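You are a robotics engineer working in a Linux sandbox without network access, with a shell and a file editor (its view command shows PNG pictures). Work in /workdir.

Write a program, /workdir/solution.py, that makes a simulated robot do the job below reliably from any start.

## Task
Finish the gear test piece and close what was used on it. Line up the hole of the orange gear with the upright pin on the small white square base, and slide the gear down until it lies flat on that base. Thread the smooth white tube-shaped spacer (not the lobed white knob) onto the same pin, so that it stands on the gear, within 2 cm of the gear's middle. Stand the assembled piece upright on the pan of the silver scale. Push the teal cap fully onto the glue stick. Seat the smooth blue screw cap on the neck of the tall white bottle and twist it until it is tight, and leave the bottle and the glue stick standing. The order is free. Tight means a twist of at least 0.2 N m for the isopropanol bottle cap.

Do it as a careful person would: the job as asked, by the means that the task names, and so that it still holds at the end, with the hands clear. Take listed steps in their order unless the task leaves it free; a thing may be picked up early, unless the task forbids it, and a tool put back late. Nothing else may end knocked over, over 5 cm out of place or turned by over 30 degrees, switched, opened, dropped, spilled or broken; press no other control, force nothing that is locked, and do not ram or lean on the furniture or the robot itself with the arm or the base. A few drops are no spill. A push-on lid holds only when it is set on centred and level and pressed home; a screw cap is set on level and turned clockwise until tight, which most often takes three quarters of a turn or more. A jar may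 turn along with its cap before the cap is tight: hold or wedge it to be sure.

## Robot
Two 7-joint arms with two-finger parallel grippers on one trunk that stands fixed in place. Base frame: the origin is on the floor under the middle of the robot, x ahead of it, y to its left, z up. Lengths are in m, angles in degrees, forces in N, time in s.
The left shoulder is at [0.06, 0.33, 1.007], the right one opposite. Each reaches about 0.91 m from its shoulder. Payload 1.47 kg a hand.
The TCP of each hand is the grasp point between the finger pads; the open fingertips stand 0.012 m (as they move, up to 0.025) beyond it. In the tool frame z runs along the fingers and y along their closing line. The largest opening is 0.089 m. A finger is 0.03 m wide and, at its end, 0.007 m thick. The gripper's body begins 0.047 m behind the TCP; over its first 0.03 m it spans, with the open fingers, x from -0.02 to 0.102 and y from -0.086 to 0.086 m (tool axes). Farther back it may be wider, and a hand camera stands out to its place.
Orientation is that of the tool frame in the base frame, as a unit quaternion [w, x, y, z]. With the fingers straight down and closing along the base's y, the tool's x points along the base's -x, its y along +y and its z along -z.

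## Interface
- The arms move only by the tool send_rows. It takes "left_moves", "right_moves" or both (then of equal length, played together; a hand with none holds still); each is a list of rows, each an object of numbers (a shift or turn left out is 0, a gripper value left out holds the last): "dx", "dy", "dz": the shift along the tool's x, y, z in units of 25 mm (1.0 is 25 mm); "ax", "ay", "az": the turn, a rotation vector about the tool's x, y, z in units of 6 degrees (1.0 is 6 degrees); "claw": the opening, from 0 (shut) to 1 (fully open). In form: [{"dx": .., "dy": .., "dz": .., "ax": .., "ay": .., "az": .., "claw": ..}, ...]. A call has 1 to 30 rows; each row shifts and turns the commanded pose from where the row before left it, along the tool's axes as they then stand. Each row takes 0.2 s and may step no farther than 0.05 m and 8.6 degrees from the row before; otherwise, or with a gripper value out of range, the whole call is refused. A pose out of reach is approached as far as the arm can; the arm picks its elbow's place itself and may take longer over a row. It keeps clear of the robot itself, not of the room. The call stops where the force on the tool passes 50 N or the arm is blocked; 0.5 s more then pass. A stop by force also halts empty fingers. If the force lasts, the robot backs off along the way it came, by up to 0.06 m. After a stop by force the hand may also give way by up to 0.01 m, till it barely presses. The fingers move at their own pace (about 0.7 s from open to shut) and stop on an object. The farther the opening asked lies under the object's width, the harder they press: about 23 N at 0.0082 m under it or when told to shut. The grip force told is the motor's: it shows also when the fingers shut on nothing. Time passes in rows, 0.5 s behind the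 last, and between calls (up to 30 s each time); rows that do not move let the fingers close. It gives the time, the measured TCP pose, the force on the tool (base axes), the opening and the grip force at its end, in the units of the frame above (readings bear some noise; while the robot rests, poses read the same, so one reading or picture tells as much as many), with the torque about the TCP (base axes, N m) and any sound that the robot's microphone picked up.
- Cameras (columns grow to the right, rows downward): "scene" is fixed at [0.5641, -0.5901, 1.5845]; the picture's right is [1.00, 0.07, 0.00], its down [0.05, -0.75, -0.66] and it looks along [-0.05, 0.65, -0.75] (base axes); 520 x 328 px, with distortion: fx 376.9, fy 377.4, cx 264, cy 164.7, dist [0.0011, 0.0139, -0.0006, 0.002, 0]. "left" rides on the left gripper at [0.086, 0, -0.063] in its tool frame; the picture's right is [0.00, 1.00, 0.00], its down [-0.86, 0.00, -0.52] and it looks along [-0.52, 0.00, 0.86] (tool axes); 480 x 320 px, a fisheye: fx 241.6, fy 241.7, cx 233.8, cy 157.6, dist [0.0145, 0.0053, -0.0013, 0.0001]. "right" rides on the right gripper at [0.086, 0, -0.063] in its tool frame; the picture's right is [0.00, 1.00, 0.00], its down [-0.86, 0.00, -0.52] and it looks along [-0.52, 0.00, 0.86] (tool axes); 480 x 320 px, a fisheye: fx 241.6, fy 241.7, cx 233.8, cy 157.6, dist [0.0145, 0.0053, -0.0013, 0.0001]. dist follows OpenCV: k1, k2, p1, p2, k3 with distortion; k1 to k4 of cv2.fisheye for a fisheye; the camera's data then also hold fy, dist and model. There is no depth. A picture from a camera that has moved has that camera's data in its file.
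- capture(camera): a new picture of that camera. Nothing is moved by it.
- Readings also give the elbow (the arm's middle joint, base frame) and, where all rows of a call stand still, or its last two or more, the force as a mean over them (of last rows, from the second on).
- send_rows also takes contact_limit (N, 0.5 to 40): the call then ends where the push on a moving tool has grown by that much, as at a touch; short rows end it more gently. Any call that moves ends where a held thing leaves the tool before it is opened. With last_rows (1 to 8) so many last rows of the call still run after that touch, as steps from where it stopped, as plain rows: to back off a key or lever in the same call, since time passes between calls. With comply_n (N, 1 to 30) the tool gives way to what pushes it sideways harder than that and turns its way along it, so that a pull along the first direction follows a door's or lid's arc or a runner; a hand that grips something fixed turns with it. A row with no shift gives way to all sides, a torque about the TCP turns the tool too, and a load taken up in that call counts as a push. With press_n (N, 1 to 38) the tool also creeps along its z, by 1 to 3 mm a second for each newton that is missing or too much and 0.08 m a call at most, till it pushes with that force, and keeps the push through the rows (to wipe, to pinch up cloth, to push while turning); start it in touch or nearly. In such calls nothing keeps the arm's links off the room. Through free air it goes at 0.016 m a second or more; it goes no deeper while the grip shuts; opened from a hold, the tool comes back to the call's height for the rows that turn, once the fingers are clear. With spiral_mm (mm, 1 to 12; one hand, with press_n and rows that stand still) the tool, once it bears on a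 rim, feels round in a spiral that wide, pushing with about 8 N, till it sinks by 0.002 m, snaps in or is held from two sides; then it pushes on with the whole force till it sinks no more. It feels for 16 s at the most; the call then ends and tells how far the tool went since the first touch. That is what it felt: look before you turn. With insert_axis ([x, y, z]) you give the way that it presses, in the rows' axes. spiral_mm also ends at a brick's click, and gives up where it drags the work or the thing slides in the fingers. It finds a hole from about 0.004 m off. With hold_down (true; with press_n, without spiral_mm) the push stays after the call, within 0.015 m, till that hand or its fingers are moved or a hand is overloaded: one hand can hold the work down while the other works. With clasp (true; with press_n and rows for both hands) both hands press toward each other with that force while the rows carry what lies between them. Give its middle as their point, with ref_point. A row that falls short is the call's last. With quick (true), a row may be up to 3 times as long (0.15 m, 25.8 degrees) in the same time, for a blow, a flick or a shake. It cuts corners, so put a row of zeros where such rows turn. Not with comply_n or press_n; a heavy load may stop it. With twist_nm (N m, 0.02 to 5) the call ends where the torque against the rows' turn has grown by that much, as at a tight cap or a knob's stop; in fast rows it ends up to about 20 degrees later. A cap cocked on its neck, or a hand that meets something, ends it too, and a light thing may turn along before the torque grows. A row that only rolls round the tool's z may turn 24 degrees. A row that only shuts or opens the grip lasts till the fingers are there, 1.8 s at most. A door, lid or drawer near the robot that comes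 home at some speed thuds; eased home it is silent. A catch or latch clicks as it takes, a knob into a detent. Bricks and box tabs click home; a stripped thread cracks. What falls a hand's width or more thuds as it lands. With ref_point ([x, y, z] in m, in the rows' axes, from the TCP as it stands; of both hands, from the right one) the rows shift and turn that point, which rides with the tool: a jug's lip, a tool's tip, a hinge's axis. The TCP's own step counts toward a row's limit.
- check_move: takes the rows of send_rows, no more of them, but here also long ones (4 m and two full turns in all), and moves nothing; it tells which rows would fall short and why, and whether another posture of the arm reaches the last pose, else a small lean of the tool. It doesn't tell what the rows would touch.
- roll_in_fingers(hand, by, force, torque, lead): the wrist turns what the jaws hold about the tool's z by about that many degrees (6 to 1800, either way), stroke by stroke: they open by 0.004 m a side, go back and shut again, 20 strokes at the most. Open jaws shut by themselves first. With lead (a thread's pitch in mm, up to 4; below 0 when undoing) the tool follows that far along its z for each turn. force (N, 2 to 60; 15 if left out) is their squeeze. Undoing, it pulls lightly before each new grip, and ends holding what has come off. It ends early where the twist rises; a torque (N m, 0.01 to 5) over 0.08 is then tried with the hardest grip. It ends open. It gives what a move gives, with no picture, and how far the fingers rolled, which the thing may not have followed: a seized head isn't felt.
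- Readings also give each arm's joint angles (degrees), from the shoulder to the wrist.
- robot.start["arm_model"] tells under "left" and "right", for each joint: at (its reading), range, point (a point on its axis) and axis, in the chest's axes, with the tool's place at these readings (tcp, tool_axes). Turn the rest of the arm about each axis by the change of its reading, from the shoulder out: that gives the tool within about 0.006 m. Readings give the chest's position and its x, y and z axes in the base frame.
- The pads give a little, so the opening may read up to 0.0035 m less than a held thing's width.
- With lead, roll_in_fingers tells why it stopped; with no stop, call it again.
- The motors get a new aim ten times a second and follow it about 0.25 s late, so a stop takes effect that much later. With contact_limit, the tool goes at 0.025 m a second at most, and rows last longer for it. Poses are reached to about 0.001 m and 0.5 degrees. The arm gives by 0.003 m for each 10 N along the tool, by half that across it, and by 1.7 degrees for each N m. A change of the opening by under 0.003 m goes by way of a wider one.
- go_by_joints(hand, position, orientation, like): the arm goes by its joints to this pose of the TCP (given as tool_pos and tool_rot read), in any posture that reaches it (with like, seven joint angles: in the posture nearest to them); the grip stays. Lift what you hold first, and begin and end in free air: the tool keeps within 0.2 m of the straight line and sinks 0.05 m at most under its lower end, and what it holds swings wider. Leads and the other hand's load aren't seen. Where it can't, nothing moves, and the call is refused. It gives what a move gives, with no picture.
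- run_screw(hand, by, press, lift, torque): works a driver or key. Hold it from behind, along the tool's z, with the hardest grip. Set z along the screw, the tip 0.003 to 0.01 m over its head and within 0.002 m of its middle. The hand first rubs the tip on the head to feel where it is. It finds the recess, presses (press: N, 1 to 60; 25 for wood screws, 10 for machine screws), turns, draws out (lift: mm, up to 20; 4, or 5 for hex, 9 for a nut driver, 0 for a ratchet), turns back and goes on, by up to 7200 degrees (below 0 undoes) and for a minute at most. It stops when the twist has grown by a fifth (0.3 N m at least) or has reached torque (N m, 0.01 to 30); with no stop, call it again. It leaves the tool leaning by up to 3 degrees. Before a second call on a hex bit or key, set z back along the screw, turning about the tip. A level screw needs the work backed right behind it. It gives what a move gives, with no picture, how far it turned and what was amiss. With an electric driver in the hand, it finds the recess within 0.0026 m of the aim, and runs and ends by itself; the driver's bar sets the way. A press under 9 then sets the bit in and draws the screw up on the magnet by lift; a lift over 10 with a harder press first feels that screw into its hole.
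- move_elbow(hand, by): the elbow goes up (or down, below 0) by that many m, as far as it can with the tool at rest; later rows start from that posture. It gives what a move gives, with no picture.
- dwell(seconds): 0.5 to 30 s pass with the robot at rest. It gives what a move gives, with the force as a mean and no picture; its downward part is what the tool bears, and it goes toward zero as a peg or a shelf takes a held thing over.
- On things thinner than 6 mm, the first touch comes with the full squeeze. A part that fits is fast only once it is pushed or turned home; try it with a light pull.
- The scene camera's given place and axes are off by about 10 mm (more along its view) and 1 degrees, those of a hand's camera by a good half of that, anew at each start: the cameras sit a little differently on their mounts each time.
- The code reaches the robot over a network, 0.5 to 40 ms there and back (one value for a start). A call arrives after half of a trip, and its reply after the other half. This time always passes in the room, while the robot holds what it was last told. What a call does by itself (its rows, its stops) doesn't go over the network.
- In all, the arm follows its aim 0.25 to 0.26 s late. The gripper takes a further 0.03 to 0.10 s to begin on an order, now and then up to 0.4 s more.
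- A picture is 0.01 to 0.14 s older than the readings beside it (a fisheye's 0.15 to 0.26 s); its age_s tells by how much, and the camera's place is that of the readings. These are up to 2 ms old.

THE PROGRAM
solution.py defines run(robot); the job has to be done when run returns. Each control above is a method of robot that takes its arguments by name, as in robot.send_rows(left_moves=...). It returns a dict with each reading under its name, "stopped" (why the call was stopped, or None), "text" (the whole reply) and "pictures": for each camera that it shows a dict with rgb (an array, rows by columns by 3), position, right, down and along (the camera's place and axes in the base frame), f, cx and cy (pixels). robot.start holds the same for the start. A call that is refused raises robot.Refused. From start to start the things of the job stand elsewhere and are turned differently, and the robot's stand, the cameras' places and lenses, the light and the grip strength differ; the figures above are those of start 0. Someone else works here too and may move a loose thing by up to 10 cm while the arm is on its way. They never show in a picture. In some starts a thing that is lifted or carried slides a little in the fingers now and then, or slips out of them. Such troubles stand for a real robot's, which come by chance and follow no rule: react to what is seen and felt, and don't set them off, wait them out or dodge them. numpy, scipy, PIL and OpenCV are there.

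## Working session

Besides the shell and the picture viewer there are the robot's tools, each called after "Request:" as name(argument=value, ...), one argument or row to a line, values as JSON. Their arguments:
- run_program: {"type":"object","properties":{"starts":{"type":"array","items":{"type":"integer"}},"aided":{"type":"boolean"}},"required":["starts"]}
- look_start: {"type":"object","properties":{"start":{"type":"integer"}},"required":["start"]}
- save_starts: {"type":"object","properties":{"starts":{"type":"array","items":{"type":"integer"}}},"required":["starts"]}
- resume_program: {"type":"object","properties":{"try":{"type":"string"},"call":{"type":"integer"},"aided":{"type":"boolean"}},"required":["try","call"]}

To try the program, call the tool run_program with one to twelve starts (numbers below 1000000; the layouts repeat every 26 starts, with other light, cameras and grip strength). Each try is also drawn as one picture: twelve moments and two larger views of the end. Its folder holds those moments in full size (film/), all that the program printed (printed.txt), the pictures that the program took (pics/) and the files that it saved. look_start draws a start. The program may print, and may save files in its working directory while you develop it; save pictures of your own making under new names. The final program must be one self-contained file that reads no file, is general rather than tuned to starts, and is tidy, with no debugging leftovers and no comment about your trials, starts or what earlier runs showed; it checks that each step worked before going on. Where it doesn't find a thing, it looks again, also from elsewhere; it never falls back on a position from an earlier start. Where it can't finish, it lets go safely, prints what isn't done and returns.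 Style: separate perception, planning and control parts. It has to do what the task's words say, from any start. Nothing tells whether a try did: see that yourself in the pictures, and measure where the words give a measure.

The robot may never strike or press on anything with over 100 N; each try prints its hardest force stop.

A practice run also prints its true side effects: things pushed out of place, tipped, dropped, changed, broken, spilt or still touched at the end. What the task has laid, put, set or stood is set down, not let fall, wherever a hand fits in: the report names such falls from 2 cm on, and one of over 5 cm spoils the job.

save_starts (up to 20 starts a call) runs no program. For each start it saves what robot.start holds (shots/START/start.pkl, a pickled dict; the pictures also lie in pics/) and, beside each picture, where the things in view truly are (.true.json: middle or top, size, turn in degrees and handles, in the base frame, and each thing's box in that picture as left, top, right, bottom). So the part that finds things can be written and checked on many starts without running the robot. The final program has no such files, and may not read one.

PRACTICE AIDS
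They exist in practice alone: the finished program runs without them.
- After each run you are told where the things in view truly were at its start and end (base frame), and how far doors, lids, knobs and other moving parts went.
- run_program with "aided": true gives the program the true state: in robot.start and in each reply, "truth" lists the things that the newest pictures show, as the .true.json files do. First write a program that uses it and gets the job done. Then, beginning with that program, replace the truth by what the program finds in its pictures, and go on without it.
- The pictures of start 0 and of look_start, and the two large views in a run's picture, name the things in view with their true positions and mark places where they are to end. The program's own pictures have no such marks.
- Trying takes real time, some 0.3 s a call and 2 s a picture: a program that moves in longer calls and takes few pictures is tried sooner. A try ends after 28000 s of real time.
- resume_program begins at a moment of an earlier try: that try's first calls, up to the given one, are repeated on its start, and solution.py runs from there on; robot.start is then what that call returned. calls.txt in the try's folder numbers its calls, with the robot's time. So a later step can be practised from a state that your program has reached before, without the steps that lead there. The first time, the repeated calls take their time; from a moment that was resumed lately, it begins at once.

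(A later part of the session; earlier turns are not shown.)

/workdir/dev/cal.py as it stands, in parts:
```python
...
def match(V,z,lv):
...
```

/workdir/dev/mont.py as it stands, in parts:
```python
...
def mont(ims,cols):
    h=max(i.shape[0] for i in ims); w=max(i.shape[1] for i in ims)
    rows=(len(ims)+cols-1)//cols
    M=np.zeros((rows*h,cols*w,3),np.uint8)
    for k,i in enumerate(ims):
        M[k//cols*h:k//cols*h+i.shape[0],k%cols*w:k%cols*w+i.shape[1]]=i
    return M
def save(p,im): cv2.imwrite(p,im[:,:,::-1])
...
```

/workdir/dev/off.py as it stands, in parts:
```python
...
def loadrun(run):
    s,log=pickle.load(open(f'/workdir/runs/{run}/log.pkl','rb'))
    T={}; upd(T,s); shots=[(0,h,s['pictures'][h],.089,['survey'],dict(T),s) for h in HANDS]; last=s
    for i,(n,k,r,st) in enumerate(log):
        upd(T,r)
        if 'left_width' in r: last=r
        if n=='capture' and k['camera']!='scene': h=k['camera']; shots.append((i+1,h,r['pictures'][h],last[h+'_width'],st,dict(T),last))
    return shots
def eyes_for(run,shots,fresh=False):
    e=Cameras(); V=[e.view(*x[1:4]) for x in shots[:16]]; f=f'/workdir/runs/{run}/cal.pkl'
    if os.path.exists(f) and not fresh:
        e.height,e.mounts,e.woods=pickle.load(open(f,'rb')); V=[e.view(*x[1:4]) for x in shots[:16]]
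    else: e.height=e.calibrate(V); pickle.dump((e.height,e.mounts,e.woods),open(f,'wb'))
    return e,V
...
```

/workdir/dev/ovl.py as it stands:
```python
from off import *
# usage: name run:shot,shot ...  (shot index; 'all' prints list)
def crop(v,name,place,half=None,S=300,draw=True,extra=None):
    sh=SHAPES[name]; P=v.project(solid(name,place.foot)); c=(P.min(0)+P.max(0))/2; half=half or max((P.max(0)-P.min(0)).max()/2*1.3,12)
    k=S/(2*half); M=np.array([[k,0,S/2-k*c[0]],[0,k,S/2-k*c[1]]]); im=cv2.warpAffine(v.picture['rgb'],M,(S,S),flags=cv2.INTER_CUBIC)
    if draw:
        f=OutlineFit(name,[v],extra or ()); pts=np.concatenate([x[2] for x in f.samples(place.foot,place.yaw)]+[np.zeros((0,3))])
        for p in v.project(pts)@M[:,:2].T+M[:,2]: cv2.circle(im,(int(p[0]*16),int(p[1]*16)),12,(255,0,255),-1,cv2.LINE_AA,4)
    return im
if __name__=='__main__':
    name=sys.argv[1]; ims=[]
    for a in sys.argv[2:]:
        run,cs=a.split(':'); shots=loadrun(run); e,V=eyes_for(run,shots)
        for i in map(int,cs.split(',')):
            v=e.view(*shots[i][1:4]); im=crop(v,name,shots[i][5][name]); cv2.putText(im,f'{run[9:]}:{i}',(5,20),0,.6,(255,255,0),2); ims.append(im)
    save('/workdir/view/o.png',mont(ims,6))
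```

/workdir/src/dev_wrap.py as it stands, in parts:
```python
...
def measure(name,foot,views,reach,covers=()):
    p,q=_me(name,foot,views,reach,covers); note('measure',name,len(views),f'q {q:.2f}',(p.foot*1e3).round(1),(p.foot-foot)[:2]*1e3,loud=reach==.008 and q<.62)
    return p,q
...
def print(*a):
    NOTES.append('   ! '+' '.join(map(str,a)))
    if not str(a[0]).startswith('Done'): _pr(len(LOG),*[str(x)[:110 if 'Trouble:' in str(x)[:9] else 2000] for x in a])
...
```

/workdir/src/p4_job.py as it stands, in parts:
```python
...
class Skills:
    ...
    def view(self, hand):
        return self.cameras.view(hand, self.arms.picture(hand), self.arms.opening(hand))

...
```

Request:
run_program(
  starts=[114,115,116,117,118,119,121,122],
  aided=true,
)

```text
start 114: the program ran to its end; ended at 353 s after 244 calls; force stops 0; side effects: none; picture: runs/017_start114/film.png
truly, at the start (base frame, m): printed gear middle [0.466, -0.018, 0.768], turned -25.0 degrees; test axle foot top [0.572, 0.039, 0.767], turned 95.0 degrees; printed spacer middle [0.403, 0.17, 0.772], turned -49.0 degrees; printed test axle middle [0.572, 0.039, 0.782], turned 95.0 degrees; kitchen scale pan top [0.758, -0.1, 0.778], turned -90.0 degrees; glue stick middle [0.528, 0.274, 0.803], turned 171.0 degrees; isopropanol bottle middle [0.495, -0.309, 0.851], turned 74.0 degrees; glue stick cap middle [0.45, 0.28, 0.774], turned -90.0 degrees; isopropanol bottle cap middle [0.5, -0.2, 0.768], turned -90.0 degrees
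truly, at the end (base frame, m): printed gear middle [0.739, -0.101, 0.794], turned -38.0 degrees; test axle foot top [0.739, -0.1, 0.785], turned 110.0 degrees; printed spacer middle [0.738, -0.101, 0.814], turned -44.0 degrees; printed test axle middle [0.739, -0.1, 0.8], turned 110.0 degrees; kitchen scale pan top [0.758, -0.1, 0.778], turned -90.0 degrees; glue stick middle [0.529, 0.274, 0.803], turned 171.0 degrees; isopropanol bottle middle [0.493, -0.306, 0.851], turned 38.0 degrees; isopropanol bottle cap middle [0.493, -0.306, 0.939], turned 18.0 degrees; glue stick cap middle [0.529, 0.274, 0.842], turned -60.0 degrees
truly, parts that move: kitchen scale tare button slides from 0 (shut) to 2 (open) mm: -0 at the start, -0 to -0 on the way, -0 at the end
69 measure spacer 1 q 0.03 [404.6 166.5 759.2] [ 1.68 -4.17]
69 Trouble: the spacer has been moved
210 measure bottle cap 1 q 0.51 [ 492.8 -308.6  931.2] [ 0.09 -0.26]

start 115: the program ran to its end; ended at 399 s after 279 calls; force stops 0; side effects: none; picture: runs/017_start115/film.png
truly, at the start (base frame, m): printed gear middle [0.525, 0.127, 0.768], turned 131.0 degrees; test axle foot top [0.394, 0.179, 0.767], turned -61.0 degrees; printed spacer middle [0.376, -0.154, 0.772], turned 92.0 degrees; printed test axle middle [0.394, 0.179, 0.782], turned -61.0 degrees; kitchen scale pan top [0.758, -0.05, 0.778], turned -90.0 degrees; glue stick middle [0.575, 0.388, 0.803], turned 87.0 degrees; isopropanol bottle middle [0.561, -0.014, 0.851], turned -143.0 degrees; isopropanol bottle cap middle [0.5, -0.15, 0.768], turned -90.0 degrees; glue stick cap middle [0.45, 0.33, 0.774], turned -90.0 degrees; kitchen scale tare button middle [0.654, -0.105, 0.779], slid to -0.0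 (shut 0.0, open 0.002); printed knob middle [0.66, -0.18, 0.772], turned 12.0 degrees; sponge middle [0.65, 0.24, 0.776]
truly, at the end (base frame, m): printed gear middle [0.74, -0.05, 0.794], turned 116.0 degrees; test axle foot top [0.74, -0.051, 0.785], turned -70.0 degrees; printed spacer middle [0.741, -0.05, 0.814], turned 116.0 degrees; printed test axle middle [0.74, -0.051, 0.8], turned -70.0 degrees; kitchen scale pan top [0.758, -0.05, 0.778], turned -90.0 degrees; glue stick middle [0.578, 0.389, 0.803], turned 87.0 degrees; isopropanol bottle middle [0.562, -0.015, 0.851], turned -157.0 degrees; glue stick cap middle [0.578, 0.389, 0.842], turned -80.0 degrees
truly, parts that move: kitchen scale tare button slides from 0 (shut) to 2 (open) mm: -0 at the start, -0 to -0 on the way, -0 at the end
40 measure gear 1 q 0.03 [532.9 132.2 760.1] [8.13 5.16]
98 in hand spacer later [ 1.3   0.65 -1.11] true [-0.01  0.11 -0.19]
123 Trouble: the move was stopped: stopped in row 10 (right hand): the held thing left the tool; the commanded pos

start 116: the program ran to its end; ended at 346 s after 241 calls; force stops 0; side effects: none; picture: runs/017_start116/film.png
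truly, at the start (base frame, m): printed gear middle [0.409, 0.099, 0.768], turned -30.0 degrees; test axle foot top [0.537, 0.051, 0.767], turned 148.0 degrees; printed spacer middle [0.43, -0.047, 0.772], turned -50.0 degrees; printed test axle middle [0.537, 0.051, 0.782], turned 148.0 degrees; kitchen scale pan top [0.758, -0.05, 0.778], turned -90.0 degrees; glue stick middle [0.49, 0.249, 0.803], turned 175.0 degrees; isopropanol bottle middle [0.468, -0.273, 0.851], turned -134.0 degrees; isopropanol bottle cap middle [0.5, -0.15, 0.768], turned -90.0 degrees; glue stick cap middle [0.45, 0.33, 0.774], turned -90.0 degrees; kitchen scale tare button middle [0.654, -0.105, 0.779], slid to -0.0 (shut 0.0, open 0.002); printed knob middle [0.66, -0.18, 0.772], turned 12.0 degrees
truly, at the end (base frame, m): printed gear middle [0.738, -0.048, 0.794], turned -61.0 degrees; test axle foot top [0.739, -0.048, 0.785], turned 110.0 degrees; printed spacer middle [0.74, -0.049, 0.814], turned -89.0 degrees; printed test axle middle [0.739, -0.048, 0.8], turned 110.0 degrees; kitchen scale pan top [0.758, -0.05, 0.778], turned -90.0 degrees; glue stick middle [0.491, 0.248, 0.803], turned 175.0 degrees; isopropanol bottle middle [0.468, -0.273, 0.851], turned -147.0 degrees; isopropanol bottle cap middle [0.468, -0.273, 0.939], turned 62.0 degrees; glue stick cap middle [0.491, 0.248, 0.842], turned -81.0 degrees
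truly, parts that move: kitchen scale tare button slides from 0 (shut) to 2 (open) mm: -0 at the start, -0 to -0 on the way, -0 at the end

start 117: the program ran to its end; ended at 488 s after 318 calls; force stops 0; side effects: none; picture: runs/017_start117/film.png
truly, at the start (base frame, m): printed gear middle [0.361, 0.372, 0.768], turned -99.0 degrees; test axle foot top [0.412, 0.011, 0.767], turned -147.0 degrees; printed spacer middle [0.504, 0.091, 0.772], turned -138.0 degrees; printed test axle middle [0.412, 0.011, 0.782], turned -147.0 degrees; kitchen scale pan top [0.758, -0.1, 0.778], turned -90.0 degrees; glue stick middle [0.434, 0.465, 0.803], turned -13.0 degrees; isopropanol bottle middle [0.582, -0.308, 0.851], turned 96.0 degrees; glue stick cap middle [0.45, 0.28, 0.774], turned -90.0 degrees; isopropanol bottle cap middle [0.5, -0.2, 0.768], turned -90.0 degrees; sponge middle [0.65, 0.19, 0.776]; usb stick middle [0.625, 0.34, 0.764], turned -70.0 degrees
truly, at the end (base frame, m): printed gear middle [0.738, -0.099, 0.794], turned -156.0 degrees; test axle foot top [0.739, -0.099, 0.785], turned -160.0 degrees; printed spacer middle [0.74, -0.099, 0.814], turned -91.0 degrees; printed test axle middle [0.739, -0.099, 0.8], turned -160.0 degrees; kitchen scale pan top [0.758, -0.1, 0.778], turned -90.0 degrees; glue stick middle [0.436, 0.465, 0.803], turned -13.0 degrees; isopropanol bottle middle [0.591, -0.31, 0.851], turned 76.0 degrees; glue stick cap middle [0.436, 0.465, 0.842], turned -59.0 degrees; isopropanol bottle cap middle [0.591, -0.31, 0.939], turned -27.0 degrees
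truly, parts that move: kitchen scale tare button slides from 0 (shut) to 2 (open) mm: -0 at the start, -0 to -0 on the way, -0 at the end; filament dryer key slides from 0 (shut) to 3 (open) mm: -0 at the start, -0 to -0 on the way, -0 at the end
81 in hand spacer later [-1.55 -0.25  1.07] true [ 1.    0.42 -0.09]
145 in hand glue cap later [ 1.23  0.26 -1.19] true [0.46 1.28 0.26]
219 measure bottle cap 1 q 0.48 [ 583.7 -311.5  932. ] [-0.04 -0.11]
219 Trouble: the bottle cap has been moved
246 measure bottle cap 1 q 0.49 [ 586.3 -311.5  932. ] [0.06 0.02]
246 Trouble: the bottle cap has been moved
273 measure bottle cap 1 q 0.46 [ 588.6 -310.9  932. ] [ 0.34 -0.47]
273 Trouble: the bottle cap has been moved
300 measure bottle cap 1 q 0.52 [ 591.8 -310.7  932. ] [ 0.12 -0.13]

start 118: the program ran to its end; ended at 313 s after 221 calls; force stops 0; side effects: none; picture: runs/017_start118/film.png
truly, at the start (base frame, m): printed gear middle [0.546, 0.399, 0.768], turned -154.0 degrees; test axle foot top [0.555, 0.106, 0.767], turned -146.0 degrees; printed spacer middle [0.441, 0.02, 0.772], turned 154.0 degrees; printed test axle middle [0.555, 0.106, 0.782], turned -146.0 degrees; kitchen scale pan top [0.758, -0.05, 0.778], turned -90.0 degrees; glue stick middle [0.424, 0.419, 0.803], turned 65.0 degrees; isopropanol bottle middle [0.37, -0.098, 0.851], turned -2.0 degrees; isopropanol bottle cap middle [0.5, -0.15, 0.768], turned -90.0 degrees; glue stick cap middle [0.45, 0.33, 0.774], turned -90.0 degrees
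truly, at the end (base frame, m): printed gear middle [0.738, -0.049, 0.794], turned 163.0 degrees; test axle foot top [0.738, -0.049, 0.785], turned -160.0 degrees; printed spacer middle [0.739, -0.049, 0.814], turned 170.0 degrees; printed test axle middle [0.738, -0.049, 0.8], turned -160.0 degrees; kitchen scale pan top [0.758, -0.05, 0.778], turned -90.0 degrees; glue stick middle [0.424, 0.419, 0.803], turned 65.0 degrees; isopropanol bottle middle [0.372, -0.098, 0.851], turned -24.0 degrees; glue stick cap middle [0.424, 0.419, 0.842], turned -150.0 degrees
truly, parts that move: kitchen scale tare button slides from 0 (shut) to 2 (open) mm: -0 at the start, -0 to -0 on the way, -0 at the end
66 measure gear 1 q 0.57 [553.1 104.3 766.6] [-0.28 -0.  ]

start 119: the program ran to its end; ended at 320 s after 226 calls; force stops 0; side effects: none; picture: runs/017_start119/film.png
truly, at the start (base frame, m): printed gear middle [0.352, 0.137, 0.768], turned 175.0 degrees; test axle foot top [0.5, 0.002, 0.767], turned 51.0 degrees; printed spacer middle [0.526, 0.123, 0.772], turned 110.0 degrees; printed test axle middle [0.5, 0.002, 0.782], turned 51.0 degrees; kitchen scale pan top [0.708, -0.1, 0.778], turned -90.0 degrees; glue stick middle [0.471, 0.218, 0.803], turned -156.0 degrees; isopropanol bottle middle [0.332, -0.16, 0.851], turned 65.0 degrees; isopropanol bottle cap middle [0.45, -0.2, 0.768], turned -90.0 degrees; glue stick cap middle [0.4, 0.28, 0.774], turned -90.0 degrees; kitchen scale tare button middle [0.604, -0.155, 0.779], slid to -0.0 (shut 0.0, open 0.002); printed knob middle [0.61, -0.23, 0.772], turned 12.0 degrees; sponge middle [0.6, 0.19, 0.776]; kitchen scale middle [0.69, -0.1, 0.769], turned -90.0 degrees
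truly, at the end (base frame, m): printed gear middle [0.689, -0.1, 0.794], turned -133.0 degrees; test axle foot top [0.69, -0.1, 0.785], turned 110.0 degrees; printed spacer middle [0.69, -0.1, 0.814], turned 139.0 degrees; printed test axle middle [0.69, -0.1, 0.8], turned 110.0 degrees; kitchen scale pan top [0.708, -0.1, 0.778], turned -90.0 degrees; glue stick middle [0.472, 0.217, 0.803], turned -156.0 degrees; isopropanol bottle middle [0.336, -0.161, 0.851], turned 48.0 degrees; isopropanol bottle cap middle [0.336, -0.161, 0.939], turned -103.0 degrees; sanding block middle [0.585, 0.52, 0.775], turned -95.0 degrees
truly, parts that move: kitchen scale tare button slides from 0 (shut) to 2 (open) mm: -0 at the start, -0 to -0 on the way, -0 at the end
173 in hand bottle cap later [-1.4  -0.06  1.63] true [-0.58 -0.37  0.69]
208 measure bottle cap 1 q 0.59 [ 337.1 -161.1  933.1] [0.25 0.29]

start 121: the program ran to its end; ended at 317 s after 214 calls; force stops 0; side effects: none; picture: runs/017_start121/film.png
truly, at the start (base frame, m): printed gear middle [0.532, 0.328, 0.768], turned 103.0 degrees; test axle foot top [0.462, 0.15, 0.767], turned 178.0 degrees; printed spacer middle [0.369, -0.029, 0.772], turned -120.0 degrees; printed test axle middle [0.462, 0.15, 0.782], turned 178.0 degrees; kitchen scale pan top [0.758, -0.1, 0.778], turned -90.0 degrees; glue stick middle [0.543, 0.024, 0.803], turned -130.0 degrees; isopropanol bottle middle [0.406, -0.249, 0.851], turned -146.0 degrees; glue stick cap middle [0.45, 0.28, 0.774], turned -90.0 degrees; isopropanol bottle cap middle [0.5, -0.2, 0.768], turned -90.0 degrees; sponge middle [0.65, 0.19, 0.776]; usb stick middle [0.625, 0.34, 0.764], turned -70.0 degrees; kitchen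 scale tare button middle [0.654, -0.155, 0.779], slid to -0.0 (shut 0.0, open 0.002); printed knob middle [0.66, -0.23, 0.772], turned 12.0 degrees
truly, at the end (base frame, m): printed gear middle [0.741, -0.098, 0.794], turned -10.0 degrees; test axle foot top [0.741, -0.099, 0.785], turned 110.0 degrees; printed spacer middle [0.739, -0.098, 0.814], turned -178.0 degrees; printed test axle middle [0.741, -0.099, 0.8], turned 110.0 degrees; kitchen scale pan top [0.758, -0.1, 0.778], turned -90.0 degrees; glue stick middle [0.544, 0.023, 0.803], turned -130.0 degrees; isopropanol bottle middle [0.406, -0.252, 0.851], turned -174.0 degrees; isopropanol bottle cap middle [0.406, -0.252, 0.938], turned 93.0 degrees
truly, parts that move: kitchen scale tare button slides from 0 (shut) to 2 (open) mm: -0 at the start, -0 to -0 on the way, -0 at the end
195 measure bottle cap 1 q 0.55 [ 405.3 -252.   932.2] [ 0.43 -0.72]

start 122: the program ran to its end; ended at 328 s after 239 calls; force stops 0; side effects: none; picture: runs/017_start122/film.png
truly, at the start (base frame, m): printed gear middle [0.616, -0.031, 0.768], turned -146.0 degrees; test axle foot top [0.632, -0.164, 0.767], turned -176.0 degrees; printed spacer middle [0.459, 0.153, 0.772], turned -39.0 degrees; printed test axle middle [0.632, -0.164, 0.782], turned -176.0 degrees; kitchen scale pan top [0.808, -0.15, 0.778], turned -90.0 degrees; glue stick middle [0.611, 0.316, 0.803], turned 26.0 degrees; isopropanol bottle middle [0.447, -0.075, 0.851], turned 45.0 degrees; glue stick cap middle [0.5, 0.23, 0.774], turned -90.0 degrees; isopropanol bottle cap middle [0.55, -0.25, 0.768], turned -90.0 degrees
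truly, at the end (base frame, m): printed gear middle [0.79, -0.15, 0.794], turned -106.0 degrees; test axle foot top [0.79, -0.149, 0.785], turned -170.0 degrees; printed spacer middle [0.791, -0.151, 0.814], turned -83.0 degrees; printed test axle middle [0.79, -0.149, 0.8], turned -170.0 degrees; kitchen scale pan top [0.808, -0.15, 0.778], turned -90.0 degrees; glue stick middle [0.612, 0.315, 0.803], turned 26.0 degrees; isopropanol bottle middle [0.45, -0.078, 0.851], turned 28.0 degrees
truly, parts that move: kitchen scale tare button slides from 0 (shut) to 2 (open) mm: -0 at the start, -0 to -0 on the way, -0 at the end
```

```bash
cd /workdir && grep -h "in hand" runs/017_*/notes.txt | python -c "
import sys,re,numpy as np
R={}
for l in sys.stdin:
    m=re.match(r'.*in hand (.*) (first|later) \[(.*?)\] true \[(.*?)\]',l)
    if not m: print(l); continue
    v=np.array(m[3].split(),float); R.setdefault((m[1],m[2]),[]).append((round(-.76*v[0]+.65*v[2],1),round(.65*v[0]+.76*v[2],1),round(v[1],1)))
for k,v in sorted(R.items()): print(k,' '.join('%g/%g/%g'%x for x in v))
"; grep -h "twist {" runs/017_*/notes.txt | sed 's/.*}//' | paste - - - - | cut -c1-200; cd dev; OMP_NUM_THREADS=1 python - <<'E'
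from ovl import *
ims=[]
for run,calls in (('017_start117',(210,219,300)),('017_start114',(210,)),('017_start119',(208,)),('017_start121',(195,))):
    shots=loadrun(run); e,V=eyes_for(run,shots)
    for s in shots:
        if s[0] in calls:
            v=e.view(*s[1:4]); p,q=measure('bottle cap',s[5]['bottle cap'].foot,[v],.008)
            ims+=[crop(v,'bottle cap',p,draw=False),crop(v,'bottle cap',p)]
save('/workdir/view/o.png',mont(ims,4))
E
```

```text
('bottle cap', 'first') 0.4/-0.3/0.5 1.1/-0.5/0.4 0.9/-0.2/0.5 0.7/0.3/0.6 0.2/-0.2/0.5 0.8/-0/0.6 0.2/-0.3/0.5 0.7/-0.2/0.8
('bottle cap', 'later') 0.8/0.1/0.1 0.3/-0/0.1 -0.6/-0.3/0 0.5/0.1/-0 0.8/0/0.1 0.6/-0.1/0 -0.7/-0.2/0.2 0.8/0.1/0.2 0.7/0/-0.1 0.3/-0.1/0.1 0.5/0.3/-0.1 2.1/0.3/-0.1 -0.1/0/0.1 1/-0.1/0.1 -0.1/-0.1/-0 -0.6/-0.2/-0.1
('gear', 'first') -0.1/-0.8/0.6 -0.6/-0.1/1 0/-0.1/0.7 -0.1/0.2/0.8 -0.1/0/0.6 0.5/0.2/0.7 -0.1/-0.1/0.5 -0.4/-0.2/0.9
('gear', 'later') -0.2/-0.1/-0.1 -0.3/-0/0 -0.7/0.2/0.1 -0.4/0.1/0.1 0.1/-0.1/0 -0.3/0/-0.1 -0.3/-0.1/-0 0.5/-0/-0 0.2/-0/0 -0/-0/0 0.2/-0.1/-0 -0.5/0/0.1 -0.1/-0.1/0 0.3/0/-0.1 -0.5/-0.1/0.1 0/-0.1/0
('glue cap', 'first') 0.9/-0.3/0.7 0.3/0.6/0.8 1.1/-0.1/0.4 2/-0.2/0.8 1.3/0/0.4 1.5/0.1/0.8 1.4/0.3/0.5 2/-0.1/0.8
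('glue cap', 'later') 0.2/-0.2/-0 1/0.2/0 0.5/0/0.1 -0.4/0/0.2 0.1/-0.1/0.2 0.2/0.1/0.2 -0/-0.3/0 -1.7/-0.1/0.3 0.4/-0.2/0.1 -0.5/-0.2/-0 -0.2/-0.2/-0.1 0.3/0.1/-0.2 0.4/0/0 0.1/-0/0 1.1/0.1/-0.1 0.4/-0.1/-0.1
('spacer', 'first') 1.5/0/0.7 -1.1/0.1/-0.2 -3.4/0.4/0.6 -1.9/-0.1/1.1 -0.7/0.1/0.5 0.4/0.1/0.6 -3.1/0/0.5 -1.8/-0.3/0.8
('spacer', 'later') 0.3/-0.2/0.1 0/-0.1/-0 -0.7/-0.1/0.7 -1.7/0/0.6 -1/0.1/-0.3 -0.5/-0/-0.1 1.9/-0.2/-0.2 0.6/0/-0.2 0.5/-0/0.2 0.4/-0/0.1 -0.4/0.1/0.2 -0.4/0.1/-0.1 0.6/-0/-0.2 0.4/-0/-0 0.5/-0/0 1.2/-0.1/0.2
[[0.01, 0.04, 0.28], [-0.02, 0.03, -0.24]]	[[0.01, 0.02, 0.26], [-0.02, 0.05, -0.23]]	[[-0.01, 0.01, 0.25], [0.03, 0.03, -0.25]]	[[0.01, 0.01, 0.22], [-0.04, 0.04, -0.24]]
[[0.08, -0.02, 0.32], [0.11, 0.0, -0.24]]	[[0.08, 0.02, 0.26], [0.08, 0.01, -0.3]]	[[0.07, 0.0, 0.26], [0.09, 0.01, -0.25]]	[[0.09, 0.0, 0.24], [0.11, 0.03, -0.26]]
[[0.0, 0.01, 0.28], [0.0, 0.02, -0.29]]	[[0.03, -0.02, 0.27], [-0.01, -0.01, -0.31]]	[[-0.03, -0.01, 0.31], [-0.01, 0.02, -0.31]]	[[-0.02, 0.0, 0.28], [0.0, -0.01, -0.26]]
[[0.01, -0.02, 0.17], [-0.07, -0.02, -0.21]]	[[0.0, 0.0, 0.22], [-0.01, 0.03, -0.2]]	[[0.04, -0.04, 0.18], [-0.04, -0.03, -0.15]]	[[0.05, -0.03, 0.18], [-0.04, 0.03, -0.19]]
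[[-0.1, -0.13, 0.24], [-0.08, 0.02, -0.32]]	[[-0.08, -0.08, 0.31], [-0.04, -0.04, -0.32]]	[[-0.1, -0.08, 0.3], [-0.03, -0.01, -0.32]]	[[-0.08, -0.11, 0.26], [-0.09, -0.01, -0.34]]
[[-0.01, 0.02, 0.23], [-0.03, 0.05, -0.27]]	[[-0.01, -0.01, 0.24], [-0.01, 0.03, -0.29]]	[[0.03, -0.02, 0.25], [-0.02, 0.05, -0.23]]	[[-0.03, -0.02, 0.25], [0.01, -0.01, -0.22]]
[[-0.02, 0.01, 0.26], [0.0, -0.04, -0.33]]	[[-0.03, 0.04, 0.26], [-0.03, -0.04, -0.28]]	[[-0.06, 0.05, 0.27], [0.02, -0.04, -0.21]]	[[-0.02, -0.01, 0.26], [0.02, -0.03, -0.27]]
[[-0.06, 0.01, 0.29], [-0.03, -0.02, -0.26]]	[[0.01, 0.0, 0.26], [-0.04, 0.0, -0.27]]	[[-0.07, -0.01, 0.24], [-0.03, -0.01, -0.29]]	[[-0.05, 0.03, 0.24], [-0.05, -0.02, -0.28]]
[[-0.05, 0.04, 0.25], [-0.02, -0.01, -0.29]]	[[-0.02, 0.04, 0.25], [0.0, 0.01, -0.25]]	[[-0.02, 0.0, 0.22], [-0.01, -0.01, -0.23]]	[[-0.01, 0.01, 0.24], [0.0, -0.03, -0.23]]
[[-0.06, 0.01, 0.05], [-0.06, 0.0, -0.06]]	[[-0.05, 0.02, 0.05], [0.0, -0.02, -0.07]]	[[-0.07, 0.0, 0.05], [-0.04, 0.0, -0.05]]	[[-0.06, 0.0, 0.04], [-0.03, -0.02, -0.05]]
[[-0.14, -0.02, 0.28], [0.0, -0.12, -0.27]]	[[-0.18, -0.02, 0.26], [0.03, -0.17, -0.29]]	[[-0.13, -0.04, 0.29], [0.03, -0.16, -0.27]]	[[-0.16, -0.03, 0.26], [0.09, -0.16, -0.27]]
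```

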